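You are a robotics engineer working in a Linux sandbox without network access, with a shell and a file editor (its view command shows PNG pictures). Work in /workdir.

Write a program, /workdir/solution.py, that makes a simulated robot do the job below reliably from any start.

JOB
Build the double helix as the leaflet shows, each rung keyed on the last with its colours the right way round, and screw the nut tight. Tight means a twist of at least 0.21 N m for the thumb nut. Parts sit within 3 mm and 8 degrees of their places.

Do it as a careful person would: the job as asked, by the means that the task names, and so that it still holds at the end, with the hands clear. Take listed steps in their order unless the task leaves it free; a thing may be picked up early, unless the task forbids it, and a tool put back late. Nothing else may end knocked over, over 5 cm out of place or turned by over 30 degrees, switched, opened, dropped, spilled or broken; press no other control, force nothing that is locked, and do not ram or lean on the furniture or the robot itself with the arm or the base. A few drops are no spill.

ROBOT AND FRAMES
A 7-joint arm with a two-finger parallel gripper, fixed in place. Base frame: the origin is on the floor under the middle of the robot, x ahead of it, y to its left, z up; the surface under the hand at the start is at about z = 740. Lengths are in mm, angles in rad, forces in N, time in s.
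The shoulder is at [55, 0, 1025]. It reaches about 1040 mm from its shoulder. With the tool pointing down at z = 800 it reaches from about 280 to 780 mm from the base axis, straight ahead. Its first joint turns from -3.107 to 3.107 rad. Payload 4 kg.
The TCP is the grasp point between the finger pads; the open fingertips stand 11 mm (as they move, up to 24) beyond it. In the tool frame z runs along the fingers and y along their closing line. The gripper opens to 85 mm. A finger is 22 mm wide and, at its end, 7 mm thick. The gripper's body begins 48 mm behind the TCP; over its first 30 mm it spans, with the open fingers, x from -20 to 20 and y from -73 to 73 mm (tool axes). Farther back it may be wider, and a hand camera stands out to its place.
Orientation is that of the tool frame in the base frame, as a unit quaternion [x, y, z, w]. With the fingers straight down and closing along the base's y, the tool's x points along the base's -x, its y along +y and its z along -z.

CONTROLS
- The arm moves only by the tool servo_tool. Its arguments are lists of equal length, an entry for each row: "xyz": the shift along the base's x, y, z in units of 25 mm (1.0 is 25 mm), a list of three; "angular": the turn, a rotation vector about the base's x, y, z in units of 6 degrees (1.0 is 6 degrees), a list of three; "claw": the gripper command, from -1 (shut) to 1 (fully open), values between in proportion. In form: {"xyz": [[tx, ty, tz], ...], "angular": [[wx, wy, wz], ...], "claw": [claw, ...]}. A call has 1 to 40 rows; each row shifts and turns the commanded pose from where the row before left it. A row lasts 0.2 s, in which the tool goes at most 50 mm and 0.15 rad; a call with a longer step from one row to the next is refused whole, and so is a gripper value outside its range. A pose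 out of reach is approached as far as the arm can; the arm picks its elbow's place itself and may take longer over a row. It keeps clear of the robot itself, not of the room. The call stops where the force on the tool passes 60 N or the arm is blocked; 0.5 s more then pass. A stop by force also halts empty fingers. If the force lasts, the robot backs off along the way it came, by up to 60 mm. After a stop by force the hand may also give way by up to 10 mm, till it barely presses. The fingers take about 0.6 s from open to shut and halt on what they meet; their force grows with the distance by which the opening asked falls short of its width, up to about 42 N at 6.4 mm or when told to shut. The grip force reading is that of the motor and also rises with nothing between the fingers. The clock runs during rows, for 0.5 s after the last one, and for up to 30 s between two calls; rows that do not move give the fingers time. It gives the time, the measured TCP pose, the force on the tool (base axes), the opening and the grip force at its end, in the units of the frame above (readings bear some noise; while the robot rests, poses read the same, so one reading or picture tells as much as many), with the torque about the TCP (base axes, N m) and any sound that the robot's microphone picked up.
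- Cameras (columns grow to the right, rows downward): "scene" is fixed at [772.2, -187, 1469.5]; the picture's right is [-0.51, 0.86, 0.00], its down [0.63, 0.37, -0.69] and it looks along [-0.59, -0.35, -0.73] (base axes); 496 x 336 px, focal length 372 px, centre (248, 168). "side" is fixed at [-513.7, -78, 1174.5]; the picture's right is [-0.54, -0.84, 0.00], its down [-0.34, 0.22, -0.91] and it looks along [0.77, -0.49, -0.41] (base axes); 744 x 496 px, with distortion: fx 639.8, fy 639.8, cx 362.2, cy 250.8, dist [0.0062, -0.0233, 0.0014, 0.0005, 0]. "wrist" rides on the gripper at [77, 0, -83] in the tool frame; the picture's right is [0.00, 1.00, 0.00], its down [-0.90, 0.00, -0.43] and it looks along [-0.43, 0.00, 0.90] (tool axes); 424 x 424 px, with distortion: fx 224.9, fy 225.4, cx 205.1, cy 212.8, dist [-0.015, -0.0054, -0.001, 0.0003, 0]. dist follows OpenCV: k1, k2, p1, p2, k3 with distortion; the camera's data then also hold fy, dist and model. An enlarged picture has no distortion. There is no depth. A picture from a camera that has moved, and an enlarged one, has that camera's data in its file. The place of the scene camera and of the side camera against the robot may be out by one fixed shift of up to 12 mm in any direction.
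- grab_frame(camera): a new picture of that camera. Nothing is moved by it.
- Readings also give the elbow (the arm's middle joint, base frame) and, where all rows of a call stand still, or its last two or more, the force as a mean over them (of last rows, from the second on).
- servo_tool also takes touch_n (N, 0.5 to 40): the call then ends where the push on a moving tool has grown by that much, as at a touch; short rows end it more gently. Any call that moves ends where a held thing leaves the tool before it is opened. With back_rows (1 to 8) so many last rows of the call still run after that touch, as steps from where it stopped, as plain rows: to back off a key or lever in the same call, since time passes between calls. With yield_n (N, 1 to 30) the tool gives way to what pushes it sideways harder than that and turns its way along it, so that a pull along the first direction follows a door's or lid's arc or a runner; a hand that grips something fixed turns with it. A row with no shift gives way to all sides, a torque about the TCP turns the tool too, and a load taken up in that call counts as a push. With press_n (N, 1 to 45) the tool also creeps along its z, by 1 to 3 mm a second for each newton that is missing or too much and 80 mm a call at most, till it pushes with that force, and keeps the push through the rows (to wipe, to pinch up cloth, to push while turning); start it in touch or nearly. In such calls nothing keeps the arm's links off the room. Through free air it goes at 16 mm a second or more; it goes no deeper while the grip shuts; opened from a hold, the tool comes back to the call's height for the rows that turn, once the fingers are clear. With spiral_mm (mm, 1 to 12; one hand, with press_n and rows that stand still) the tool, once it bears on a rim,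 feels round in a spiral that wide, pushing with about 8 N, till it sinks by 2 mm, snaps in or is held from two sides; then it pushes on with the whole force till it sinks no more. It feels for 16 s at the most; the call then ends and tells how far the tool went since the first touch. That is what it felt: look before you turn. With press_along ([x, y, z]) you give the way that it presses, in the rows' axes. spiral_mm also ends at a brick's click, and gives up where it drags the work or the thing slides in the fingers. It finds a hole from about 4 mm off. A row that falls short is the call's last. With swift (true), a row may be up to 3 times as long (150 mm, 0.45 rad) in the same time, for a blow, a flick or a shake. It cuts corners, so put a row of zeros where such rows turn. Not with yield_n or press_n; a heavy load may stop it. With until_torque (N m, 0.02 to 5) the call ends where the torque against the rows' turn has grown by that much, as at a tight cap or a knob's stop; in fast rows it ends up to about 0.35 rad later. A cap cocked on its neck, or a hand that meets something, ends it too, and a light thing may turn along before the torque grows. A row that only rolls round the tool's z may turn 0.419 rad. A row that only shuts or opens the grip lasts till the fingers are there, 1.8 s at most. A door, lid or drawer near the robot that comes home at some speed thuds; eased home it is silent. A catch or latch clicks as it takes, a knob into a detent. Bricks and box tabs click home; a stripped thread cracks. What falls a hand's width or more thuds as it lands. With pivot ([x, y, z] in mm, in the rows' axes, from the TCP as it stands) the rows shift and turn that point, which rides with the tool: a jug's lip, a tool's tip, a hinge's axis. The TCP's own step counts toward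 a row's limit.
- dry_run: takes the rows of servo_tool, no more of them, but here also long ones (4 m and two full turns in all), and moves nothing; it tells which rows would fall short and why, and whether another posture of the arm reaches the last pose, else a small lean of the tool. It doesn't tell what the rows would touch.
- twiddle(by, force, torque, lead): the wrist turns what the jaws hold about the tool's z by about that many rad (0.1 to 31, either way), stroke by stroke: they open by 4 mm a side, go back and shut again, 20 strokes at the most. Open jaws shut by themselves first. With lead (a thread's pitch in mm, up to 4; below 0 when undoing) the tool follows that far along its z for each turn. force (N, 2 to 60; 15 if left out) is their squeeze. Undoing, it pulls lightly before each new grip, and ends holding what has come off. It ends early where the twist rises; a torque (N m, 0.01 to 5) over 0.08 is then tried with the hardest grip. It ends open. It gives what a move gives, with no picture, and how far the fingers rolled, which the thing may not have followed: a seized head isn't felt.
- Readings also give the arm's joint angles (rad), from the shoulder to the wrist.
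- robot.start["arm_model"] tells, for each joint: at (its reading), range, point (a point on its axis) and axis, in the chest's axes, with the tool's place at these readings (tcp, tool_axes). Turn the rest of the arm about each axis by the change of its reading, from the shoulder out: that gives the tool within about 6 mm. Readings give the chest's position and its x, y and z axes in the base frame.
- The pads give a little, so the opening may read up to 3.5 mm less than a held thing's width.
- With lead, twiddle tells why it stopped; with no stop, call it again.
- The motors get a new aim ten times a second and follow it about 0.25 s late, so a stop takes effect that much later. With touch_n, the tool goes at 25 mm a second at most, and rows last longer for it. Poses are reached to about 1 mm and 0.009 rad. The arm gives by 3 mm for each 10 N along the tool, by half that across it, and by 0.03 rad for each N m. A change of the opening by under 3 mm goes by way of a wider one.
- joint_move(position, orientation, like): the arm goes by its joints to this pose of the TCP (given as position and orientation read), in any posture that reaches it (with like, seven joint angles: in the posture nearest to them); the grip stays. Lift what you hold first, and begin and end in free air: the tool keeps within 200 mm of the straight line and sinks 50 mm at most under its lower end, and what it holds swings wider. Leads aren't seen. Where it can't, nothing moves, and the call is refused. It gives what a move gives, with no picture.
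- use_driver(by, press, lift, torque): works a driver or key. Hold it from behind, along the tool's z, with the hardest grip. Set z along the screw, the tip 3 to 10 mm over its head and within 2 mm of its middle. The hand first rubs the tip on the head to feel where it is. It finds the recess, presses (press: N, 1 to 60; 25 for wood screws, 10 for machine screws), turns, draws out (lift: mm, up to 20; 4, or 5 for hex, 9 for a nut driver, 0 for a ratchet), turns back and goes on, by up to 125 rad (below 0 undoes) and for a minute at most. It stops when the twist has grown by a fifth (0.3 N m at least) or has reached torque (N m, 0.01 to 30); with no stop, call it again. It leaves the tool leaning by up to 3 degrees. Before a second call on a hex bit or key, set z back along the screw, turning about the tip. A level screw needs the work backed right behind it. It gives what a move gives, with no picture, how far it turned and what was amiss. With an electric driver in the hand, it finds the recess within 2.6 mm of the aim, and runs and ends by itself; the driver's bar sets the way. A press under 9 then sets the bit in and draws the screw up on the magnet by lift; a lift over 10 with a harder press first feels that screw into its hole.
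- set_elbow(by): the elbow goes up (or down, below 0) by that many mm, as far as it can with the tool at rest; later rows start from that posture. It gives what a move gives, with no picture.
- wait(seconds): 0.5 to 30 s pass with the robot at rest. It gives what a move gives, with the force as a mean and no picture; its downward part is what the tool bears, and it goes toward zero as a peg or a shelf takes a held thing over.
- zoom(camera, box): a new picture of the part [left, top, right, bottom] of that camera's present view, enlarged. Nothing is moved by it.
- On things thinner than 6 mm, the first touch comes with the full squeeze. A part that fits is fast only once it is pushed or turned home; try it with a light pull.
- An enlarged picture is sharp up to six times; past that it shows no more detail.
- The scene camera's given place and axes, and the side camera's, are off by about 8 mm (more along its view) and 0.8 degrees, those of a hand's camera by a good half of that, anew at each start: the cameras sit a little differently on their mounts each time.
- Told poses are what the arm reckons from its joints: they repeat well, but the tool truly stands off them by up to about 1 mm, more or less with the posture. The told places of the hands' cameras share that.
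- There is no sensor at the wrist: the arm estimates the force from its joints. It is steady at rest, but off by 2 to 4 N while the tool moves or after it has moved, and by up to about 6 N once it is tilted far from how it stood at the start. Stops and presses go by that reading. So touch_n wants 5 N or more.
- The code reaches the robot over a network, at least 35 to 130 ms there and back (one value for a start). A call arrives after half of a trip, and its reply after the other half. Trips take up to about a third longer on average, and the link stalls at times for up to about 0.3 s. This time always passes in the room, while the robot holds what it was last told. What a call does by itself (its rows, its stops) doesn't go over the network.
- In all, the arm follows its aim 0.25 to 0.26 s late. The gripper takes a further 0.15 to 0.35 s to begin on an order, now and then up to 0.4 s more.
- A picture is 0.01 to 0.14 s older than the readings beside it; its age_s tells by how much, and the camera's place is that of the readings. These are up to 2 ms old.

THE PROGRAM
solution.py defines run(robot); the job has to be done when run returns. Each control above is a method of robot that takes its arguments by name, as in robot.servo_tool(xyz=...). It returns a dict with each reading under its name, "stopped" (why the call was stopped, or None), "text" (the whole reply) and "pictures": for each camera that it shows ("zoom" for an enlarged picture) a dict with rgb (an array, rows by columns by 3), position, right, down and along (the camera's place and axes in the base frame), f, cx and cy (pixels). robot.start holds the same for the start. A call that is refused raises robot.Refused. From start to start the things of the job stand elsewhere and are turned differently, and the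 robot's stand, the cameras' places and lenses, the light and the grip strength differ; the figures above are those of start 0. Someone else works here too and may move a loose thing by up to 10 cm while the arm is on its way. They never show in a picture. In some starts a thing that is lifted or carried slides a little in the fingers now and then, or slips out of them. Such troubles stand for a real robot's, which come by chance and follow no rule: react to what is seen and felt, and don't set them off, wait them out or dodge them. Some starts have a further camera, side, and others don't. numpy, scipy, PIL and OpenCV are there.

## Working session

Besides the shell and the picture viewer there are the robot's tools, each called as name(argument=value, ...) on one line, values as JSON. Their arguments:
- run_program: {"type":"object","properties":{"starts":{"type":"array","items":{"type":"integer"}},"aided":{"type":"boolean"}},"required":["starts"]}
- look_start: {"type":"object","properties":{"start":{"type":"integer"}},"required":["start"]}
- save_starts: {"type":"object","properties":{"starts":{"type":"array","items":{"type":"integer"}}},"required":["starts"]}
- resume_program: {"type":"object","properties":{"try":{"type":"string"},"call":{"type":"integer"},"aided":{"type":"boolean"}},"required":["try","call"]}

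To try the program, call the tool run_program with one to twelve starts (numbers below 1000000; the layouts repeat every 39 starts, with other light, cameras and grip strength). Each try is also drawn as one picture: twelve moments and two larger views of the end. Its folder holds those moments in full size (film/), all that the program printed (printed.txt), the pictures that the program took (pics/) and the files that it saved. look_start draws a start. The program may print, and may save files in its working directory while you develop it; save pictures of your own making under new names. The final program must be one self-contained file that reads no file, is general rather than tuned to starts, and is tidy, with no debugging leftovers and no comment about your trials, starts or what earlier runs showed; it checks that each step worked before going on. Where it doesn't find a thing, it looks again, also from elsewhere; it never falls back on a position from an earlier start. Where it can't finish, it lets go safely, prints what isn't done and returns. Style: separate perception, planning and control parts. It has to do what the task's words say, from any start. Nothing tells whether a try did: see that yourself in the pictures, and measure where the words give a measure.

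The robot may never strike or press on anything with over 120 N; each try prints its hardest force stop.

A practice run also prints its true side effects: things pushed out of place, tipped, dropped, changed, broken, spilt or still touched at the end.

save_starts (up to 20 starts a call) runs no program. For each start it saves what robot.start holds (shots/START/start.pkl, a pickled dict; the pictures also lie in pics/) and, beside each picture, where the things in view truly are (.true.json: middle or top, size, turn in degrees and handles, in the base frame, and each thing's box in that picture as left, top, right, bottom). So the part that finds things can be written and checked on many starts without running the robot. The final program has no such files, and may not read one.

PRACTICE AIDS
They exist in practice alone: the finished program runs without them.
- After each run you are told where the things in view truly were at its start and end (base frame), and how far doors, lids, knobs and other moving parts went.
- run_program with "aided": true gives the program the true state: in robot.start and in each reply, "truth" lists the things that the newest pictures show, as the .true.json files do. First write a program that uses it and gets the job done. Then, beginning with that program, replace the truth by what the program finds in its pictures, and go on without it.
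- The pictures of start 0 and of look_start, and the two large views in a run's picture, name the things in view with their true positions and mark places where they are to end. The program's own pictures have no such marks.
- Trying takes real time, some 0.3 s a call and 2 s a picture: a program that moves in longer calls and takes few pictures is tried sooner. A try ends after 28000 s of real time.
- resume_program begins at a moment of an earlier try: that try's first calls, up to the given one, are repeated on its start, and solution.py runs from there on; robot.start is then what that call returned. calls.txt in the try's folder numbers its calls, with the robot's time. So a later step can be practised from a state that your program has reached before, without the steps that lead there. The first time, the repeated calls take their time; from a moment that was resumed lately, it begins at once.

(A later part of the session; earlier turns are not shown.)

run_program(starts=[16,93,42,44,45,47,49,50,52,53,56,57])

```text
start 16: the program ran to its end; ended at 873 s after 535 calls; force stops 0; side effects: none; picture: runs/038_start16/film.png
truly, at the start (base frame, mm): helix stand middle [220.0, -411.0, 847.0], turned -69.0 degrees; red and yellow rung middle [359.0, -431.0, 753.0], turned -92.0 degrees; green and blue rung middle [-95.0, -592.0, 753.0], turned 82.0 degrees; red and yellow rung middle [135.0, -596.0, 753.0], turned -116.0 degrees; green and blue rung middle [524.0, -429.0, 753.0], turned 119.0 degrees; green and blue rung middle [85.0, -445.0, 753.0], turned -88.0 degrees; red and yellow rung middle [268.0, -609.0, 753.0], turned 66.0 degrees; green and blue rung middle [-7.0, -416.0, 753.0], turned 88.0 degrees; red and yellow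 rung middle [-7.0, -583.0, 753.0], turned -81.0 degrees; red and yellow rung middle [443.0, -581.0, 753.0], turned -85.0 degrees; green and blue rung middle [435.0, -445.0, 753.0], turned -94.0 degrees; thumb nut middle [525.0, -602.0, 749.0], turned -113.0 degrees
truly, at the end (base frame, mm): helix stand middle [220.0, -411.0, 847.0], turned -69.0 degrees; red and yellow rung middle [220.0, -411.0, 914.0], turned -142.0 degrees; green and blue rung middle [220.0, -411.0, 931.0], turned 74.0 degrees; red and yellow rung middle [220.0, -411.0, 778.0], turned -69.0 degrees; green and blue rung middle [220.0, -411.0, 880.0], turned 146.0 degrees; green and blue rung middle [219.0, -411.0, 795.0], turned -33.0 degrees; red and yellow rung middle [220.0, -411.0, 897.0], turned 2.0 degrees; green and blue rung middle [220.0, -411.0, 829.0], turned -140.0 degrees; red and yellow rung middle [220.0, -411.0, 863.0], turned 110.0 degrees; red and yellow rung middle [220.0, -411.0, 812.0], turned -177.0 degrees; green and blue rung middle [220.0, -411.0, 846.0], turned -104.0 degrees; thumb nut middle [220.0, -411.0, 949.0], turned -106.0 degrees
9 <1.0 -1.0 0.7|0.0 -0.0 0.7> 0.00
shut t648 <441.1 -450.9 766.6|-0.1 -0.0 -44.4> e[-0.4 -0.1 -0.6] F[0.0, 0.5, 1.5] o30.7 j[-1.2  1.  -0.6  1.3  0.6  1.  -0.3]  
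#191 held held 0.99 <0.3 -0.3 25.6|0.0 0.7 -105.2>
travel True t655 <219.7 -410.9 1023.9|-0.6 0.1 -68.9> e[0. 0. 0.] F[0.2, 0.9, 0.0] o30.7 j[-1.7  0.4 -0.7  1.5  0.3  1.3 -0.3]   [537.75 1.28 0.96 -0.01]
#192 held held 0.98 <0.4 -0.1 25.3|0.1 0.6 -105.2>
#193 stand stand 0.96 0.90 <220.2 -411.1 740.9|0.0 0.1 -69.0>
top rung 0.86 <0.1 0.5 -0.4|0.2 0.1 -0.2>
#194 held held 1.00 <0.1 -0.2 25.3|0.2 0.7 -105.3>
over tip t660 <219.8 -411.2 983.4|-0.9 -0.3 -69.0> e[-0.1  0.   0.1] F[0.4, 0.5, 2.0] o30.7 j[-1.7  0.5 -0.7  1.6  0.3  1.2 -0.3]   <-0.4 0.3 0.2|0.1 0.3 -0.1>
#195 held held 1.00 <0.3 -0.2 25.0|0.5 0.6 -105.4>
threaded t662 <219.8 -411.2 973.5|-0.4 -0.4 -68.9> e[-0.3  0.1 -0. ] F[1.0, -0.6, 3.0] o30.7 j[-1.7  0.5 -0.7  1.6  0.3  1.2 -0.3] stopped in row 4: the force on the tool changed by as much as was asked; the commanded pose now lies on the row's line,   207.59
#196 nut_on_rod nut on rod 0.99 <0.4 0.1 206.3|0.3 0.1 80.2>
nut 206.31 t696 <220.1 -411.3 972.1|-0.6 -0.5 -69.2> e[0. 0. 0.] F[0.7, 0.0, -0.2] o45.6 j[-1.3  0.4 -0.1  1.6  0.1  1.1 -0.1]  ['fingers rolled: 6.283', 'strokes: 4']
#197 nut_on_rod nut on rod 0.95 <-0.8 -0.1 204.4|-0.1 -0.2 80.3>
nut 204.45 t746 <220.6 -412.0 970.6|-0.4 0.5 142.8> e[0. 0. 0.] F[0.7, 0.5, 0.7] o44.5 j[-0.6  0.5  1.   1.7 -0.5  1.2 -2.1]  ['fingers rolled: 12.008', 'strokes: 5']
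#198 nut_on_rod nut on rod 0.98 <-0.2 -0.0 201.2|0.1 -0.3 55.7>
nut 201.21 t806 <219.9 -411.5 968.3|-0.9 -0.2 175.2> e[0. 0. 0.] F[-0.2, 1.2, 0.7] o44.5 j[-0.6  0.5  1.   1.6 -0.4  1.2 -1.6]  ['fingers rolled: 12.008', 'strokes: 5']
!! t859 <220.3 -411.9 966.8|-0.7 -0.6 -122.5> e[0. 0. 0.] F[0.9, 0.5, 0.0] o44.8 j[-0.7  0.4  0.7  1.6 -0.3  1.2 -0.7] the twist at the wrist rose to the torque asked for ['fingers rolled: 8.238', 'strokes: 6']
#199 nut_on_rod nut on rod 0.97 <0.1 -0.0 199.8|0.3 -0.0 57.4>
nut 199.83 t859 <220.3 -411.9 966.8|-0.7 -0.6 -122.5> e[0. 0. 0.] F[0.9, 0.5, 0.0] o44.8 j[-0.7  0.4  0.7  1.6 -0.3  1.2 -0.7] the twist at the wrist rose to the torque asked for ['fingers rolled: 8.238', 'strokes: 6']
!! t872 <220.1 -411.7 967.1|0.1 0.1 -126.9> e[0. 0. 0.] F[-0.2, 1.0, 1.2] o44.8 j[-0.7  0.4  0.7  1.7 -0.3  1.2 -0.7] the twist at the wrist rose to the torque asked for ['fingers rolled: 0.017', 'strokes: 2']
Done: all rungs sit in their places and the nut is tight.

start 93: the program ran to its end; ended at 993 s after 604 calls; force stops 0; side effects: none; picture: runs/038_start93/film.png
truly, at the start (base frame, mm): helix stand middle [140.0, -688.0, 847.0], turned 91.0 degrees; red and yellow rung middle [144.0, -478.0, 753.0], turned -56.0 degrees; green and blue rung middle [-178.0, -572.0, 752.0], turned 118.0 degrees; red and yellow rung middle [13.0, -637.0, 753.0], turned -85.0 degrees; green and blue rung middle [448.0, -463.0, 753.0], turned 111.0 degrees; green and blue rung middle [9.0, -459.0, 753.0], turned -84.0 degrees; red and yellow rung middle [261.0, -667.0, 753.0], turned 84.0 degrees; green and blue rung middle [-68.0, -484.0, 753.0], turned 100.0 degrees; red and yellow rung middle [-60.0, -685.0, 753.0], turned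 -84.0 degrees; red and yellow rung middle [353.0, -714.0, 753.0], turned -77.0 degrees; green and blue rung middle [274.0, -470.0, 753.0], turned -108.0 degrees; thumb nut middle [425.0, -610.0, 749.0], turned -82.0 degrees
truly, at the end (base frame, mm): helix stand middle [138.0, -655.0, 847.0], turned 92.0 degrees; red and yellow rung middle [137.0, -656.0, 778.0], turned 92.0 degrees; green and blue rung middle [137.0, -655.0, 931.0], turned -125.0 degrees; red and yellow rung middle [138.0, -656.0, 863.0], turned -89.0 degrees; green and blue rung middle [138.0, -655.0, 846.0], turned 55.0 degrees; green and blue rung middle [137.0, -656.0, 829.0], turned 19.0 degrees; red and yellow rung middle [138.0, -655.0, 914.0], turned 19.0 degrees; green and blue rung middle [137.0, -655.0, 880.0], turned -53.0 degrees; red and yellow rung middle [138.0, -655.0, 897.0], turned 163.0 degrees; red and yellow rung middle [138.0, -656.0, 812.0], turned -16.0 degrees; green and blue rung middle [138.0, -656.0, 795.0], turned 128.0 degrees; thumb nut middle [138.0, -655.0, 949.0], turned -163.0 degrees; helix leaflet middle [220.0, -922.0, 873.0], turned -179.0 degrees
.1 -66.7> e[ 0.   0.1 -0.3] F[1.5, -1.4, 1.7] o30.9 j[-1.1  1.3 -0.1  0.5  0.1  1.4 -0.2]  
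#234 held held 1.00 <0.7 -0.0 25.6|-0.1 -0.7 -75.0>
#235 stand_has_moved #236 stand_from_afar afar 0.83 [0.25 0.09]
travel True t771 <134.7 -647.6 1023.6|0.5 -0.2 -83.2> e[0. 0. 0.] F[0.6, -2.2, -0.6] o30.9 j[-1.5  1.  -0.1  0.4  0.1  1.8 -0. ]   [721.09 1.79 0.98 0.00]
#237 held held 1.00 <0.4 0.3 25.6|-0.1 -0.6 -74.9>
#238 stand stand 0.96 0.93 <136.3 -655.1 740.2|0.1 -0.1 91.9>
top rung 0.86 <0.0 0.4 -1.0|-0.2 -0.0 0.2>
#239 held held 1.00 <0.0 0.2 26.3|-0.0 -0.6 -74.9>
over tip t776 <136.7 -655.3 983.4|0.7 -0.1 -83.5> e[ 0.   0.  -0.1] F[-1.1, -1.4, 1.8] o30.9 j[-1.5  1.  -0.1  0.5  0.1  1.7 -0. ]   <0.1 0.0 -0.1|0.0 -0.1 -0.2>
#240 held held 1.00 <0.2 0.1 25.7|-0.1 -0.8 -75.0>
threaded t778 <136.7 -655.1 972.9|0.7 -0.1 -83.5> e[ 0.   0.2 -0. ] F[1.1, -1.8, 2.1] o30.9 j[-1.5  1.  -0.1  0.6  0.1  1.6 -0. ] stopped in row 4: the force on the tool changed by as much as was asked; the commanded pose now lies on the row's line,   207.02
#241 nut_on_rod nut on rod 0.97 <0.1 -0.1 205.8|-0.0 0.1 -102.6>
nut 205.81 t811 <136.7 -655.6 971.3|0.8 -0.0 -83.4> e[0. 0. 0.] F[-0.5, -0.8, 1.2] o46.2 j[-1.5  1.   0.   0.6 -0.   1.6  0. ]  ['fingers rolled: 6.283', 'strokes: 4']
#242 nut_on_rod nut on rod 0.93 <0.0 0.1 203.3|-0.2 0.2 -104.4>
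nut 203.29 t863 <136.7 -655.4 970.7|-0.6 0.1 128.6> e[0. 0. 0.] F[0.1, -1.3, 0.7] o45.9 j[-1.3  1.   0.5  0.6 -0.4  1.7 -2.4]  ['fingers rolled: 12.008', 'strokes: 5']
#243 nut_on_rod nut on rod 0.97 <-0.1 -0.1 200.7|0.0 0.1 -103.6>
nut 200.67 t923 <137.1 -655.3 967.8|0.4 0.5 160.8> e[0. 0. 0.] F[0.9, -1.3, 1.9] o44.9 j[-1.3  1.   0.5  0.6 -0.4  1.6 -1.9]  ['fingers rolled: 12.008', 'strokes: 5']
!! t978 <136.9 -655.6 964.5|-0.0 0.6 -91.9> e[0. 0. 0.] F[0.3, -1.1, 3.2] o44.9 j[-1.4  1.   0.2  0.5 -0.2  1.6 -0.1] the twist at the wrist rose to the torque asked for ['fingers rolled: 8.517', 'strokes: 5']
#244 nut_on_rod nut on rod 0.96 <0.0 -0.4 199.5|0.1 0.1 -101.3>
nut 199.55 t978 <136.9 -655.6 964.5|-0.0 0.6 -91.9> e[0. 0. 0.] F[0.3, -1.1, 3.2] o44.9 j[-1.4  1.   0.2  0.5 -0.2  1.6 -0.1] the twist at the wrist rose to the torque asked for ['fingers rolled: 8.517', 'strokes: 5']
!! t991 <136.9 -655.4 965.7|-0.2 -0.0 -95.5> e[0. 0. 0.] F[0.9, -1.7, 2.8] o44.9 j[-1.4  1.   0.2  0.6 -0.2  1.6 -0.2] the twist at the wrist rose to the torque asked for ['fingers rolled: 0.017', 'strokes: 2']
Done: all rungs sit in their places and the nut is tight.

start 42: the program ran to its end; ended at 840 s after 517 calls; force stops 0; side effects: none; picture: runs/038_start42/film.png
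truly, at the start (base frame, mm): helix stand middle [122.0, -459.0, 847.0], turned -97.0 degrees; red and yellow rung middle [258.0, -404.0, 753.0], turned -76.0 degrees; green and blue rung middle [-201.0, -480.0, 752.0], turned 167.0 degrees; red and yellow rung middle [49.0, -670.0, 753.0], turned -82.0 degrees; green and blue rung middle [415.0, -447.0, 753.0], turned 101.0 degrees; green and blue rung middle [-21.0, -444.0, 753.0], turned -84.0 degrees; red and yellow rung middle [153.0, -669.0, 753.0], turned 119.0 degrees; green and blue rung middle [-91.0, -424.0, 753.0], turned 86.0 degrees; red and yellow rung middle [-80.0, -641.0, 753.0], turned -118.0 degrees; red and yellow rung middle [332.0, -651.0, 753.0], turned -70.0 degrees; green and blue rung middle [332.0, -497.0, 753.0], turned -89.0 degrees; thumb nut middle [454.0, -573.0, 749.0], turned 29.0 degrees
truly, at the end (base frame, mm): helix stand middle [122.0, -459.0, 847.0], turned -97.0 degrees; red and yellow rung middle [122.0, -459.0, 863.0], turned 82.0 degrees; green and blue rung middle [122.0, -459.0, 829.0], turned -170.0 degrees; red and yellow rung middle [122.0, -459.0, 914.0], turned -170.0 degrees; green and blue rung middle [122.0, -459.0, 931.0], turned 46.0 degrees; green and blue rung middle [122.0, -459.0, 795.0], turned -62.0 degrees; red and yellow rung middle [122.0, -459.0, 778.0], turned -98.0 degrees; green and blue rung middle [121.0, -459.0, 846.0], turned -134.0 degrees; red and yellow rung middle [121.0, -459.0, 897.0], turned -25.0 degrees; red and yellow rung middle [122.0, -459.0, 812.0], turned 154.0 degrees; green and blue rung middle [122.0, -459.0, 880.0], turned 118.0 degrees; thumb nut middle [122.0, -459.0, 949.0], turned -83.0 degrees
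0 j[-0.9  1.2  0.1  0.6 -0.1  1.4  0.2]   [702.70 1.37 0.98 0.15]
#192 neighbours #193 measure measure nut 0.95 <-0.3 -1.0 1.0|0.0 0.0 0.5> 0.00
shut t616 <453.8 -573.2 766.2|-0.2 -0.2 -46.0> e[-0.1  0.1  0.6] F[1.3, -1.4, -2.8] o30.8 j[-0.9  1.2  0.1  0.7 -0.1  1.3  0.2]  
#194 held held 0.98 <-0.2 -0.3 27.0|0.6 0.4 -44.3>
travel True t624 <122.6 -458.0 1025.4|-0.8 0.1 -82.1> e[0. 0. 0.] F[0.9, -2.1, -2.9] o30.8 j[-1.2  0.4  0.3  1.4 -0.1  1.3  0.1]   [555.88 1.31 0.97 -0.01]
#195 held held 0.98 <-0.1 -0.4 26.6|0.7 0.2 -44.0>
#196 stand stand 0.94 0.90 <122.0 -458.4 739.2|-0.0 0.1 -97.2>
top rung 0.88 <-0.6 0.4 -0.4|0.0 0.1 0.1>
#197 held held 0.99 <0.1 -0.6 26.0|0.6 0.1 -44.3>
over tip t629 <121.6 -458.2 982.4|-0.6 -0.5 -82.1> e[-0.   0.1  0.1] F[0.4, -0.5, -0.1] o30.8 j[-1.2  0.4  0.3  1.6 -0.1  1.2  0.1]   <-0.3 0.2 0.2|-0.2 -0.0 0.1>
#198 held held 0.99 <-0.8 -0.2 26.8|0.8 -0.4 -40.4>
threaded t630 <122.0 -459.4 973.7|-0.5 -0.6 -82.1> e[ 0.3 -0.8  3. ] F[0.2, 0.5, 4.0] o30.0 j[-1.2  0.4  0.3  1.6 -0.1  1.2  0.1]   207.70
#199 nut_on_rod nut on rod 0.98 <-0.5 -0.4 206.3|-0.0 0.0 83.1>
nut 206.32 t653 <121.9 -458.6 972.5|0.7 0.4 97.8> e[0. 0. 0.] F[0.3, -0.6, -1.9] o44.9 j[-0.7  0.6  1.2  1.6 -0.6  1.3 -2.6]  ['fingers rolled: 6.283', 'strokes: 3']
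#200 nut_on_rod nut on rod 0.99 <-0.2 -0.5 204.1|0.0 0.0 85.6>
nut 204.09 t712 <121.7 -458.1 969.3|0.8 0.1 130.5> e[0. 0. 0.] F[0.1, 0.3, -2.5] o44.9 j[-0.8  0.6  1.1  1.6 -0.5  1.3 -2.1]  ['fingers rolled: 12.008', 'strokes: 5']
#201 nut_on_rod nut on rod 0.99 <-0.2 -0.7 201.6|-0.0 -0.1 88.6>
nut 201.60 t773 <121.8 -458.3 967.0|-0.1 0.5 163.1> e[0. 0. 0.] F[1.4, -3.3, -1.1] o44.5 j[-0.9  0.5  0.9  1.6 -0.4  1.2 -1.6]  ['fingers rolled: 12.008', 'strokes: 5']
!! t818 <121.8 -458.1 964.9|0.2 -0.3 84.7> e[0. 0. 0.] F[-2.5, -0.8, -2.2] o44.1 j[-0.7  0.7  1.3  1.6 -0.7  1.4 -2.7] the twist at the wrist rose to the torque asked for ['fingers rolled: 7.627', 'strokes: 5']
#202 nut_on_rod nut on rod 1.00 <-0.6 -0.1 199.9|-0.1 -0.1 89.4>
nut 199.90 t818 <121.8 -458.1 964.9|0.2 -0.3 84.7> e[0. 0. 0.] F[-2.5, -0.8, -2.2] o44.1 j[-0.7  0.7  1.3  1.6 -0.7  1.4 -2.7] the twist at the wrist rose to the torque asked for ['fingers rolled: 7.627', 'strokes: 5']
!! t839 <121.5 -457.7 964.6|0.2 0.1 120.3> e[0. 0. 0.] F[-0.2, -2.4, -1.0] o45.6 j[-0.8  0.6  1.1  1.6 -0.6  1.3 -2.2] the twist at the wrist rose to the torque asked for ['fingers rolled: 0.017', 'strokes: 2']
Done: all rungs sit in their places and the nut is tight.

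start 44: the program ran to its end; ended at 777 s after 479 calls; force stops 0; side effects: none; picture: runs/038_start44/film.png
truly, at the start (base frame, mm): helix stand middle [441.0, -276.0, 847.0], turned -118.0 degrees; red and yellow rung middle [330.0, -101.0, 752.0], turned -71.0 degrees; green and blue rung middle [120.0, -368.0, 753.0], turned 152.0 degrees; red and yellow rung middle [342.0, -376.0, 753.0], turned -46.0 degrees; green and blue rung middle [521.0, 59.0, 753.0], turned 125.0 degrees; green and blue rung middle [233.0, -224.0, 753.0], turned -41.0 degrees; red and yellow rung middle [565.0, -216.0, 753.0], turned 132.0 degrees; green and blue rung middle [183.0, -287.0, 753.0], turned 144.0 degrees; red and yellow rung middle [308.0, -478.0, 753.0], turned -35.0 degrees; red and yellow rung middle [646.0, -158.0, 753.0], turned -43.0 degrees; green and blue rung middle [420.0, -49.0, 753.0], turned -39.0 degrees; thumb nut middle [655.0, -5.0, 749.0], turned 130.0 degrees; helix leaflet middle [586.0, -519.0, 873.0], turned -145.0 degrees
truly, at the end (base frame, mm): helix stand middle [441.0, -276.0, 847.0], turned -118.0 degrees; red and yellow rung middle [441.0, -277.0, 778.0], turned -118.0 degrees; green and blue rung middle [441.0, -276.0, 931.0], turned 25.0 degrees; red and yellow rung middle [441.0, -277.0, 863.0], turned 62.0 degrees; green and blue rung middle [441.0, -276.0, 829.0], turned 170.0 degrees; green and blue rung middle [441.0, -276.0, 846.0], turned -154.0 degrees; red and yellow rung middle [441.0, -276.0, 812.0], turned 134.0 degrees; green and blue rung middle [441.0, -276.0, 880.0], turned 98.0 degrees; red and yellow rung middle [441.0, -276.0, 914.0], turned 169.0 degrees; red and yellow rung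 middle [441.0, -277.0, 897.0], turned -46.0 degrees; green and blue rung middle [441.0, -277.0, 795.0], turned -82.0 degrees; thumb nut middle [441.0, -276.0, 949.0], turned 44.0 degrees; helix leaflet middle [586.0, -519.0, 873.0], turned -145.0 degrees
  1.2  0.2  1.1 -0.2]   [607.74 1.05 0.87 -0.09]
#182 neighbours #183 measure measure nut 0.95 <-3.2 -3.4 -3.0|-0.0 0.0 0.4> 0.00
shut t549 <655.5 -5.0 767.2|-0.1 -0.0 -4.8> e[0.4 0.3 0.4] F[-1.2, -0.4, 0.1] o32.0 j[-0.1  1.  -0.2  1.3  0.2  0.9 -0.2]  
#184 held held 0.99 <-0.3 -0.2 26.3|0.3 -0.1 -15.2>
travel True t557 <441.9 -276.4 1024.8|-0.3 0.0 -35.6> e[0. 0. 0.] F[-2.4, -0.9, 1.3] o32.0 j[-0.7  0.4 -0.1  1.4  0.1  1.3 -0.1]   [563.45 1.32 0.97 -0.00]
#185 held held 1.00 <-0.2 -0.2 26.6|0.2 -0.2 -15.1>
#186 stand stand 0.92 0.83 <441.1 -276.2 740.9|-0.1 0.0 -117.8>
top rung 0.91 <-0.4 -0.0 -1.0|-0.2 -0.0 -0.3>
#187 held held 0.99 <-0.1 -0.2 26.4|0.3 -0.1 -15.3>
over tip t561 <440.6 -276.5 984.0|-0.2 -0.1 -36.2> e[-0.3 -0.  -0.1] F[-1.0, -1.1, -1.2] o32.0 j[-0.7  0.4 -0.1  1.5  0.1  1.2 -0.1]   <-0.7 -0.3 -0.3|0.1 0.0 -0.2>
#188 held held 1.00 <-0.2 -0.3 26.6|0.2 -0.2 -15.1>
threaded t563 <441.2 -276.6 974.3|-0.2 -0.2 -36.2> e[-0.1 -0.2  1.5] F[-2.3, -0.4, 1.5] o32.0 j[-0.7  0.4 -0.1  1.5  0.1  1.2 -0.1]   206.78
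#189 nut_on_rod nut on rod 1.00 <0.3 -0.4 205.6|0.0 -0.2 127.3>
nut 205.62 t586 <441.2 -276.0 973.2|0.3 -0.0 143.9> e[0. 0. 0.] F[-3.1, 0.1, 1.2] o47.9 j[ 0.   0.6  1.1  1.6 -0.5  1.3 -2.7]  ['fingers rolled: 6.283', 'strokes: 3']
#190 nut_on_rod nut on rod 0.99 <0.3 -0.4 203.2|0.0 -0.1 130.1>
nut 203.21 t646 <440.6 -276.3 970.6|0.0 -0.1 176.6> e[0. 0. 0.] F[-2.0, -0.8, 1.2] o47.9 j[-0.1  0.6  0.9  1.6 -0.4  1.3 -2.2]  ['fingers rolled: 12.008', 'strokes: 5']
#191 nut_on_rod nut on rod 0.96 <0.5 -0.2 201.0|-0.0 -0.2 132.9>
nut 200.95 t707 <440.9 -276.5 968.9|-0.6 -0.6 -151.4> e[0. 0. 0.] F[-1.1, -0.1, -0.6] o47.9 j[-0.2  0.5  0.7  1.5 -0.3  1.2 -1.7]  ['fingers rolled: 12.008', 'strokes: 5']
!! t763 <440.5 -276.1 967.5|0.2 -0.1 -106.4> e[0. 0. 0.] F[-1.6, -1.1, 0.0] o47.9 j[-0.2  0.5  0.7  1.6 -0.3  1.2 -0.9] the twist at the wrist rose to the torque asked for ['fingers rolled: 8.255', 'strokes: 6']
#192 nut_on_rod nut on rod 1.00 <0.4 0.1 199.4|0.2 -0.1 108.6>
nut 199.38 t763 <440.5 -276.1 967.5|0.2 -0.1 -106.4> e[0. 0. 0.] F[-1.6, -1.1, 0.0] o47.9 j[-0.2  0.5  0.7  1.6 -0.3  1.2 -0.9] the twist at the wrist rose to the torque asked for ['fingers rolled: 8.255', 'strokes: 6']
!! t776 <440.9 -275.9 966.5|0.1 -0.2 -113.0> e[0. 0. 0.] F[-1.0, -0.8, 0.6] o44.9 j[-0.2  0.5  0.7  1.6 -0.3  1.2 -1. ] the twist at the wrist rose to the torque asked for ['fingers rolled: 0.017', 'strokes: 2']
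Done: all rungs sit in their places and the nut is tight.

start 45: the program ran to its end; ended at 797 s after 491 calls; force stops 0; side effects: none; picture: runs/038_start45/film.png
truly, at the start (base frame, mm): helix stand middle [216.0, -550.0, 847.0], turned -83.0 degrees; red and yellow rung middle [251.0, -364.0, 753.0], turned -57.0 degrees; green and blue rung middle [-90.0, -483.0, 753.0], turned 114.0 degrees; red and yellow rung middle [81.0, -534.0, 753.0], turned -97.0 degrees; green and blue rung middle [510.0, -392.0, 753.0], turned 92.0 degrees; green and blue rung middle [143.0, -395.0, 753.0], turned -90.0 degrees; red and yellow rung middle [351.0, -498.0, 753.0], turned 94.0 degrees; green and blue rung middle [45.0, -365.0, 753.0], turned 66.0 degrees; red and yellow rung middle [-3.0, -553.0, 753.0], turned -90.0 degrees; red and yellow rung middle [474.0, -560.0, 753.0], turned -119.0 degrees; green and blue rung middle [379.0, -354.0, 753.0], turned -108.0 degrees; thumb nut middle [589.0, -460.0, 749.0], turned -137.0 degrees
truly, at the end (base frame, mm): helix stand middle [216.0, -550.0, 847.0], turned -83.0 degrees; red and yellow rung middle [216.0, -551.0, 812.0], turned 169.0 degrees; green and blue rung middle [216.0, -550.0, 931.0], turned 60.0 degrees; red and yellow rung middle [217.0, -550.0, 863.0], turned 97.0 degrees; green and blue rung middle [216.0, -551.0, 829.0], turned -155.0 degrees; green and blue rung middle [216.0, -551.0, 846.0], turned -120.0 degrees; red and yellow rung middle [217.0, -550.0, 914.0], turned -156.0 degrees; green and blue rung middle [217.0, -550.0, 795.0], turned -46.0 degrees; red and yellow rung middle [216.0, -550.0, 897.0], turned -12.0 degrees; red and yellow rung middle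 [216.0, -550.0, 778.0], turned -82.0 degrees; green and blue rung middle [217.0, -550.0, 880.0], turned 132.0 degrees; thumb nut middle [216.0, -550.0, 949.0], turned 114.0 degrees; helix leaflet middle [330.0, -794.0, 873.0], turned -165.0 degrees
-1.4] o48.0 j[-0.7  1.2  0.2  0.5 -0.2  1.4  0.2]   [709.09 1.42 0.99 0.16]
#194 neighbours #195 measure measure nut 0.96 <2.2 -0.5 -5.1|0.0 0.0 -0.1> 0.00
shut t571 <588.8 -460.1 766.1|0.1 -0.1 -32.2> e[-0.8  0.6 -0.1] F[1.1, 1.6, 0.0] o30.9 j[-0.7  1.2  0.2  0.6 -0.2  1.3  0.2]  
#196 held held 0.99 <0.9 -0.1 26.0|0.3 0.4 -45.0>
travel True t579 <215.1 -549.5 1025.1|-0.7 0.0 -74.0> e[0. 0. 0.] F[2.1, 1.9, -0.2] o30.9 j[-1.1  0.7  0.4  1.  -0.2  1.5  0.2]   [649.78 1.50 1.00 -0.01]
#197 held held 0.99 <1.0 -0.6 25.7|0.5 0.4 -44.7>
#198 stand stand 0.92 0.83 <216.2 -550.2 740.3|-0.1 0.1 -82.4>
top rung 0.86 <0.6 -0.2 -1.0|-0.0 -0.1 -0.3>
#199 held held 0.98 <0.7 -0.2 25.8|0.4 0.3 -44.9>
over tip t583 <216.1 -549.7 983.6|-0.7 0.0 -74.0> e[-0.   0.   0.2] F[3.7, 2.7, 1.2] o30.9 j[-1.1  0.7  0.4  1.1 -0.3  1.4  0.2]   <-0.2 0.0 0.5|-0.1 0.3 0.1>
#200 held held 0.98 <0.8 -0.6 25.6|0.4 0.1 -44.7>
threaded t585 <215.9 -549.9 972.9|-0.3 -0.1 -74.3> e[-0.3 -0.1  1.3] F[2.2, 1.3, 2.3] o30.9 j[-1.1  0.7  0.4  1.1 -0.3  1.4  0.2]   207.00
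#201 nut_on_rod nut on rod 0.97 <-0.9 -0.3 205.6|-0.1 0.0 81.8>
nut 205.58 t608 <216.3 -550.4 971.6|0.1 0.2 105.7> e[0. 0. 0.] F[0.5, 0.9, -0.9] o45.3 j[-0.8  0.8  1.   1.1 -0.7  1.5 -2.7]  ['fingers rolled: 6.283', 'strokes: 3']
#202 nut_on_rod nut on rod 0.94 <-0.7 -0.3 203.2|-0.0 -0.1 83.0>
nut 203.19 t668 <216.1 -550.1 969.4|-0.3 0.2 138.2> e[0. 0. 0.] F[0.6, 3.3, 0.0] o45.3 j[-0.9  0.8  0.8  1.1 -0.6  1.4 -2.2]  ['fingers rolled: 12.008', 'strokes: 5']
#203 nut_on_rod nut on rod 0.99 <-0.4 -0.4 200.8|-0.0 -0.1 82.3>
nut 200.84 t728 <216.3 -550.5 966.4|-0.6 -0.7 170.7> e[0. 0. 0.] F[1.5, 1.2, 0.2] o45.6 j[-1.   0.8  0.7  1.1 -0.5  1.4 -1.7]  ['fingers rolled: 12.008', 'strokes: 5']
!! t783 <216.4 -550.5 964.4|-0.0 -0.2 -79.8> e[0. 0. 0.] F[0.8, 0.2, -1.9] o44.4 j[-1.2  0.7  0.3  1.1 -0.2  1.3  0. ] the twist at the wrist rose to the torque asked for ['fingers rolled: 8.378', 'strokes: 5']
#204 nut_on_rod nut on rod 0.95 <0.0 0.2 199.4|0.1 -0.0 83.0>
nut 199.40 t783 <216.4 -550.5 964.4|-0.0 -0.2 -79.8> e[0. 0. 0.] F[0.8, 0.2, -1.9] o44.4 j[-1.2  0.7  0.3  1.1 -0.2  1.3  0. ] the twist at the wrist rose to the torque asked for ['fingers rolled: 8.378', 'strokes: 5']
!! t795 <216.2 -550.2 965.8|-0.0 -0.2 -87.0> e[0. 0. 0.] F[2.9, 0.5, -1.1] o44.7 j[-1.1  0.7  0.3  1.1 -0.2  1.3 -0.1] the twist at the wrist rose to the torque asked for ['fingers rolled: 0.017', 'strokes: 2']
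Done: all rungs sit in their places and the nut is tight.

start 47: the program ran to its end; ended at 958 s after 630 calls; force stops 0; side effects: none; picture: runs/038_start47/film.png
truly, at the start (base frame, mm): helix stand middle [233.0, -564.0, 847.0], turned -178.0 degrees; red and yellow rung middle [265.0, -413.0, 753.0], turned -98.0 degrees; green and blue rung middle [-80.0, -447.0, 753.0], turned 115.0 degrees; red and yellow rung middle [93.0, -615.0, 753.0], turned -85.0 degrees; green and blue rung middle [539.0, -511.0, 753.0], turned 99.0 degrees; green and blue rung middle [99.0, -421.0, 753.0], turned -107.0 degrees; red and yellow rung middle [357.0, -567.0, 753.0], turned 90.0 degrees; green and blue rung middle [20.0, -467.0, 753.0], turned 86.0 degrees; red and yellow rung middle [13.0, -606.0, 753.0], turned -87.0 degrees; red and yellow rung middle [471.0, -656.0, 753.0], turned -71.0 degrees; green and blue rung middle [362.0, -432.0, 753.0], turned -77.0 degrees; thumb nut middle [384.0, -699.0, 749.0], turned -143.0 degrees
truly, at the end (base frame, mm): helix stand middle [233.0, -564.0, 847.0], turned -178.0 degrees; red and yellow rung middle [233.0, -565.0, 914.0], turned 109.0 degrees; green and blue rung middle [232.0, -565.0, 795.0], turned -142.0 degrees; red and yellow rung middle [233.0, -565.0, 897.0], turned -106.0 degrees; green and blue rung middle [233.0, -564.0, 846.0], turned 146.0 degrees; green and blue rung middle [233.0, -565.0, 931.0], turned -34.0 degrees; red and yellow rung middle [233.0, -565.0, 812.0], turned 74.0 degrees; green and blue rung middle [232.0, -565.0, 880.0], turned 38.0 degrees; red and yellow rung middle [233.0, -565.0, 863.0], turned 2.0 degrees; red and yellow rung middle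 [233.0, -565.0, 778.0], turned -178.0 degrees; green and blue rung middle [233.0, -565.0, 829.0], turned 111.0 degrees; thumb nut middle [233.0, -564.0, 949.0], turned 25.0 degrees; helix leaflet middle [91.0, -875.0, 873.0], turned -164.0 degrees
0.95 <-0.3 0.4 0.2|-0.0 -0.0 0.2> 0.00
shut t737 <372.5 -484.8 765.7|-0.0 -0.3 -44.6> e[-0.8  0.   0.6] F[0.7, -1.3, -0.2] o30.8 j[-1.2  1.  -0.3  1.3  0.4  0.9 -0. ]  
#241 held held 0.98 <0.3 -0.1 26.5|-0.8 0.1 45.6>
#242 stand_has_moved #243 stand_from_afar afar 0 None
#244 stand_has_moved #245 stand_from_afar afar 0 None
travel True t745 <232.1 -564.5 1025.0|0.6 -0.6 -72.8> e[0. 0. 0.] F[-0.3, -1.4, -0.7] o29.6 j[-1.4  0.7 -0.3  0.9  0.2  1.5 -0.1]   [664.13 1.53 1.00 0.01]
#246 held held 0.98 <0.3 -0.2 26.2|-0.2 -0.1 51.2>
#247 stand stand 0.98 0.95 <232.5 -564.7 738.8|-0.0 -0.0 -177.5>
top rung 0.87 <-0.4 0.5 -0.5|-0.1 0.0 0.1>
#248 held held 1.00 <0.2 0.0 25.6|-0.3 -0.1 51.5>
over tip t748 <232.4 -564.6 981.4|-0.2 -0.4 -67.3> e[-0.1 -0.1 -0. ] F[0.0, -0.6, -0.8] o29.6 j[-1.4  0.7 -0.3  1.   0.2  1.4 -0. ]   <0.3 -0.1 -0.0|-0.1 -0.2 -0.2>
#249 held held 0.99 <0.2 -0.4 26.0|-0.3 -0.5 51.7>
threaded t750 <232.4 -564.5 972.5|-0.2 -0.5 -67.2> e[-0.1 -0.1  2.6] F[0.1, -1.0, 3.2] o29.6 j[-1.4  0.7 -0.3  1.   0.2  1.4 -0. ]   207.73
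#250 nut_on_rod nut on rod 0.97 <0.1 -0.4 206.4|-0.1 0.0 178.6>
nut 206.40 t772 <232.7 -565.0 971.2|0.4 0.1 113.1> e[0. 0. 0.] F[0.6, -0.5, -0.7] o44.8 j[-1.   0.8  0.7  1.  -0.5  1.5 -2.7]  ['fingers rolled: 6.283', 'strokes: 3']
#251 nut_on_rod nut on rod 0.97 <0.3 -0.4 204.0|-0.1 0.0 -179.2>
nut 204.04 t831 <232.4 -564.6 969.3|0.7 0.7 145.7> e[0. 0. 0.] F[0.1, -0.1, -0.9] o44.8 j[-0.9  0.8  0.7  1.1 -0.5  1.4 -2.2]  ['fingers rolled: 12.008', 'strokes: 5']
#252 nut_on_rod nut on rod 0.99 <0.4 -0.2 201.7|-0.0 0.0 -176.5>
nut 201.72 t890 <232.5 -564.8 966.9|0.6 1.0 178.5> e[0. 0. 0.] F[0.3, 0.6, 0.3] o44.8 j[-1.   0.8  0.6  1.1 -0.4  1.4 -1.6]  ['fingers rolled: 12.008', 'strokes: 5']
!! t944 <232.6 -564.7 964.6|0.2 0.6 -80.9> e[0. 0. 0.] F[0.3, -1.5, -1.3] o44.8 j[-1.2  0.7  0.3  1.  -0.2  1.4 -0. ] the twist at the wrist rose to the torque asked for ['fingers rolled: 8.43', 'strokes: 5']
#253 nut_on_rod nut on rod 0.96 <-0.0 0.1 200.0|0.1 0.0 178.6>
nut 199.99 t944 <232.6 -564.7 964.6|0.2 0.6 -80.9> e[0. 0. 0.] F[0.3, -1.5, -1.3] o44.8 j[-1.2  0.7  0.3  1.  -0.2  1.4 -0. ] the twist at the wrist rose to the torque asked for ['fingers rolled: 8.43', 'strokes: 5']
!! t956 <232.7 -565.0 964.7|0.0 0.2 -86.9> e[0. 0. 0.] F[0.6, -1.0, -0.4] o44.8 j[-1.1  0.7  0.3  1.  -0.2  1.4 -0.1] the twist at the wrist rose to the torque asked for ['fingers rolled: 0.017', 'strokes: 2']
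Done: all rungs sit in their places and the nut is tight.

start 49: the program ran to its end; ended at 843 s after 519 calls; force stops 0; side effects: none; picture: runs/038_start49/film.png
truly, at the start (base frame, mm): helix stand middle [501.0, -393.0, 847.0], turned -37.0 degrees; red and yellow rung middle [475.0, -190.0, 752.0], turned -49.0 degrees; green and blue rung middle [314.0, -651.0, 752.0], turned 144.0 degrees; red and yellow rung middle [419.0, -491.0, 753.0], turned -56.0 degrees; green and blue rung middle [657.0, -116.0, 753.0], turned 174.0 degrees; green and blue rung middle [320.0, -334.0, 753.0], turned -76.0 degrees; red and yellow rung middle [582.0, -290.0, 753.0], turned 122.0 degrees; green and blue rung middle [214.0, -461.0, 753.0], turned 124.0 degrees; red and yellow rung middle [404.0, -628.0, 753.0], turned -38.0 degrees; red and yellow rung middle [720.0, -276.0, 753.0], turned -27.0 degrees; green and blue rung middle [522.0, -131.0, 753.0], turned -55.0 degrees; thumb nut middle [794.0, -208.0, 749.0], turned -138.0 degrees
truly, at the end (base frame, mm): helix stand middle [501.0, -393.0, 847.0], turned -37.0 degrees; red and yellow rung middle [502.0, -393.0, 812.0], turned -145.0 degrees; green and blue rung middle [502.0, -394.0, 880.0], turned 178.0 degrees; red and yellow rung middle [502.0, -393.0, 778.0], turned -37.0 degrees; green and blue rung middle [501.0, -393.0, 931.0], turned 106.0 degrees; green and blue rung middle [502.0, -393.0, 829.0], turned -109.0 degrees; red and yellow rung middle [502.0, -394.0, 863.0], turned 143.0 degrees; green and blue rung middle [502.0, -393.0, 795.0], turned -1.0 degrees; red and yellow rung middle [502.0, -394.0, 897.0], turned 35.0 degrees; red and yellow rung middle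 [502.0, -394.0, 914.0], turned -110.0 degrees; green and blue rung middle [502.0, -394.0, 846.0], turned -73.0 degrees; thumb nut middle [501.0, -393.0, 949.0], turned -155.0 degrees; helix leaflet middle [764.0, -524.0, 873.0], turned -144.0 degrees
1 0.85 0.04]
#182 neighbours #183 measure measure nut 0.98 <-0.1 -0.5 0.5|0.1 -0.0 0.1> 0.00
shut t618 <621.2 -172.7 766.2|-0.0 0.1 -14.9> e[-0.3  0.4 -0.1] F[-0.5, -1.2, 0.8] o31.0 j[-0.2  1.   0.2  1.3 -0.2  0.9  0.2]  
#184 held held 1.00 <0.3 -0.0 25.8|0.0 0.2 -75.1>
#185 stand_has_moved #186 stand_from_afar afar 0.59 [-5.45 -0.03]
travel True t626 <501.1 -392.1 1024.9|-0.3 0.1 -41.7> e[0. 0. 0.] F[-0.6, -0.4, -0.3] o31.0 j[-0.6  0.7  0.4  0.9 -0.3  1.6  0.1]   [666.30 1.54 1.00 -0.00]
#187 held held 0.98 <0.1 0.4 25.9|0.1 -0.0 -75.2>
#188 stand stand 0.95 0.88 <501.0 -392.5 740.6|0.1 0.1 -37.4>
top rung 0.83 <-0.3 -0.3 -0.8|0.1 0.0 -0.3>
#189 held held 0.99 <0.2 0.0 25.7|0.1 0.0 -75.2>
over tip t630 <501.4 -393.5 983.5|-0.3 0.1 -41.8> e[ 0.1 -0.2  0.1] F[-1.4, 0.1, 0.6] o31.0 j[-0.6  0.7  0.4  1.  -0.3  1.4  0.2]   <-0.2 -0.6 0.2|0.1 0.3 -0.0>
#190 held held 0.97 <0.1 0.5 25.7|0.2 0.3 -75.5>
threaded t631 <501.5 -392.8 973.6|-0.3 0.0 -41.7> e[0.4 0.1 1.8] F[-2.0, -0.5, 4.2] o31.0 j[-0.6  0.7  0.4  1.  -0.3  1.4  0.2]   207.30
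#191 nut_on_rod nut on rod 0.98 <-0.0 0.6 205.9|0.1 -0.1 42.8>
nut 205.86 t654 <501.9 -393.5 973.3|0.2 0.2 137.9> e[0. 0. 0.] F[-1.9, -0.6, -0.2] o46.4 j[-0.4  0.8  0.9  1.  -0.6  1.5 -2.8]  ['fingers rolled: 6.283', 'strokes: 3']
#192 nut_on_rod nut on rod 0.95 <-0.4 0.4 203.4|0.1 0.0 48.9>
nut 203.41 t715 <501.5 -393.0 971.2|0.1 0.4 170.1> e[0. 0. 0.] F[-1.7, -0.4, 0.3] o46.1 j[-0.4  0.8  0.7  1.  -0.5  1.5 -2.3]  ['fingers rolled: 12.008', 'strokes: 5']
#193 nut_on_rod nut on rod 0.98 <-0.6 0.0 201.2|0.1 -0.1 51.7>
nut 201.22 t775 <501.2 -393.2 969.7|-0.2 0.7 -157.7> e[0. 0. 0.] F[-1.6, 0.1, 0.6] o44.6 j[-0.5  0.8  0.6  1.  -0.4  1.4 -1.8]  ['fingers rolled: 12.008', 'strokes: 5']
!! t828 <500.7 -392.5 966.4|-0.4 0.2 -38.6> e[0. 0. 0.] F[-0.1, 0.1, -0.1] o44.6 j[-0.7  0.7  0.1  1.  -0.1  1.4  0.1] the twist at the wrist rose to the torque asked for ['fingers rolled: 8.255', 'strokes: 5']
#194 nut_on_rod nut on rod 0.96 <0.0 -0.2 199.4|0.2 0.1 35.2>
nut 199.41 t828 <500.7 -392.5 966.4|-0.4 0.2 -38.6> e[0. 0. 0.] F[-0.1, 0.1, -0.1] o44.6 j[-0.7  0.7  0.1  1.  -0.1  1.4  0.1] the twist at the wrist rose to the torque asked for ['fingers rolled: 8.255', 'strokes: 5']
!! t841 <501.5 -393.0 966.2|0.0 -0.1 -42.5> e[0. 0. 0.] F[-1.0, 1.0, 0.6] o44.6 j[-0.7  0.7  0.1  1.  -0.1  1.4  0. ] the twist at the wrist rose to the torque asked for ['fingers rolled: 0.017', 'strokes: 2']
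Done: all rungs sit in their places and the nut is tight.

start 50: the program ran to its end; ended at 857 s after 493 calls; force stops 0; side effects: none; picture: runs/038_start50/film.png
truly, at the start (base frame, mm): helix stand middle [133.0, -528.0, 847.0], turned -82.0 degrees; red and yellow rung middle [260.0, -540.0, 753.0], turned -91.0 degrees; green and blue rung middle [-186.0, -631.0, 753.0], turned 82.0 degrees; red and yellow rung middle [41.0, -716.0, 752.0], turned -164.0 degrees; green and blue rung middle [433.0, -581.0, 753.0], turned 94.0 degrees; green and blue rung middle [-7.0, -535.0, 753.0], turned -71.0 degrees; red and yellow rung middle [258.0, -684.0, 753.0], turned 90.0 degrees; green and blue rung middle [-116.0, -548.0, 753.0], turned 91.0 degrees; red and yellow rung middle [-95.0, -690.0, 753.0], turned -86.0 degrees; red and yellow rung middle [334.0, -765.0, 753.0], turned -94.0 degrees; green and blue rung middle [349.0, -506.0, 753.0], turned -107.0 degrees; thumb nut middle [473.0, -691.0, 749.0], turned 108.0 degrees
truly, at the end (base frame, mm): helix stand middle [133.0, -528.0, 847.0], turned -82.0 degrees; red and yellow rung middle [133.0, -529.0, 863.0], turned 97.0 degrees; green and blue rung middle [133.0, -529.0, 931.0], turned 60.0 degrees; red and yellow rung middle [133.0, -529.0, 897.0], turned -12.0 degrees; green and blue rung middle [133.0, -528.0, 829.0], turned -155.0 degrees; green and blue rung middle [132.0, -529.0, 846.0], turned -119.0 degrees; red and yellow rung middle [133.0, -529.0, 812.0], turned 169.0 degrees; green and blue rung middle [132.0, -528.0, 880.0], turned 133.0 degrees; red and yellow rung middle [133.0, -529.0, 778.0], turned -82.0 degrees; red and yellow rung middle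 [132.0, -529.0, 914.0], turned -155.0 degrees; green and blue rung middle [133.0, -529.0, 795.0], turned -47.0 degrees; thumb nut middle [133.0, -528.0, 949.0], turned 134.0 degrees; helix leaflet middle [51.0, -885.0, 873.0], turned 176.0 degrees
1.3 -0.7  1.1  0.3]  
#181 held held 1.00 <-0.2 -0.2 25.8|0.8 -0.1 -165.1>
#182 stand_has_moved #183 stand_from_afar afar 0.50 [18.86  1.98]
#184 stand_has_moved #185 stand_from_afar afar 0.54 [16.91  4.95]
travel True t642 <133.0 -528.5 1024.2|0.7 -0.3 -81.6> e[0. 0. 0.] F[0.7, 0.1, -1.3] o30.8 j[-1.   0.7  0.9  1.2 -0.5  1.5  0.4]   [616.18 1.41 0.99 0.01]
#186 held held 1.00 <-0.4 0.3 25.8|0.9 -0.2 -165.3>
#187 stand stand 0.99 0.98 <133.6 -528.4 740.0|0.0 0.1 -82.4>
top rung 0.83 <0.4 0.4 -0.6|0.1 0.1 -0.2>
#188 held held 1.00 <-0.7 -0.1 25.7|0.9 0.0 -165.3>
over tip t646 <133.3 -529.3 982.8|0.6 -0.2 -82.1> e[ 0.1 -0.   0. ] F[0.7, -1.5, -0.5] o30.8 j[-1.   0.7  0.9  1.3 -0.5  1.4  0.4]   <-0.1 -0.0 0.1|0.2 0.0 0.1>
#189 held held 1.00 <-0.4 0.1 25.8|0.8 0.2 -165.6>
threaded t648 <133.3 -529.0 973.2|0.6 -0.2 -82.1> e[0.1 0.2 0. ] F[0.2, -1.1, 0.4] o30.8 j[-1.   0.7  0.9  1.3 -0.5  1.4  0.4] stopped in row 4: the force on the tool changed by as much as was asked; the commanded pose now lies on the row's line,   207.39
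#190 nut_on_rod nut on rod 0.99 <-0.6 -0.1 206.0|-0.2 -0.1 81.5>
nut 206.04 t671 <133.3 -527.7 971.9|-0.1 0.2 97.5> e[0. 0. 0.] F[-0.1, -1.4, 0.5] o45.5 j[-0.9  0.8  1.2  1.3 -0.8  1.5 -2.6]  ['fingers rolled: 6.283', 'strokes: 3']
#191 nut_on_rod nut on rod 0.98 <-0.5 -0.2 203.7|-0.1 -0.1 84.7>
nut 203.73 t730 <133.7 -528.5 970.2|0.8 0.4 130.1> e[0. 0. 0.] F[0.7, -1.5, -0.4] o44.8 j[-0.9  0.7  1.   1.3 -0.6  1.4 -2.1]  ['fingers rolled: 12.008', 'strokes: 5']
#192 nut_on_rod nut on rod 0.98 <-0.5 -0.3 201.3|-0.0 -0.2 87.2>
nut 201.30 t788 <133.3 -528.3 967.1|-0.5 0.5 162.7> e[0. 0. 0.] F[0.2, -0.9, -0.2] o44.8 j[-1.   0.7  0.8  1.3 -0.5  1.4 -1.6]  ['fingers rolled: 12.008', 'strokes: 5']
!! t843 <133.8 -528.0 967.0|-1.1 0.3 -102.0> e[0. 0. 0.] F[-0.5, 1.0, -0.1] o44.8 j[-1.2  0.6  0.4  1.3 -0.2  1.3 -0.2] the twist at the wrist rose to the torque asked for ['fingers rolled: 8.552', 'strokes: 5']
#193 nut_on_rod nut on rod 0.98 <0.1 -0.3 199.4|0.1 0.0 76.9>
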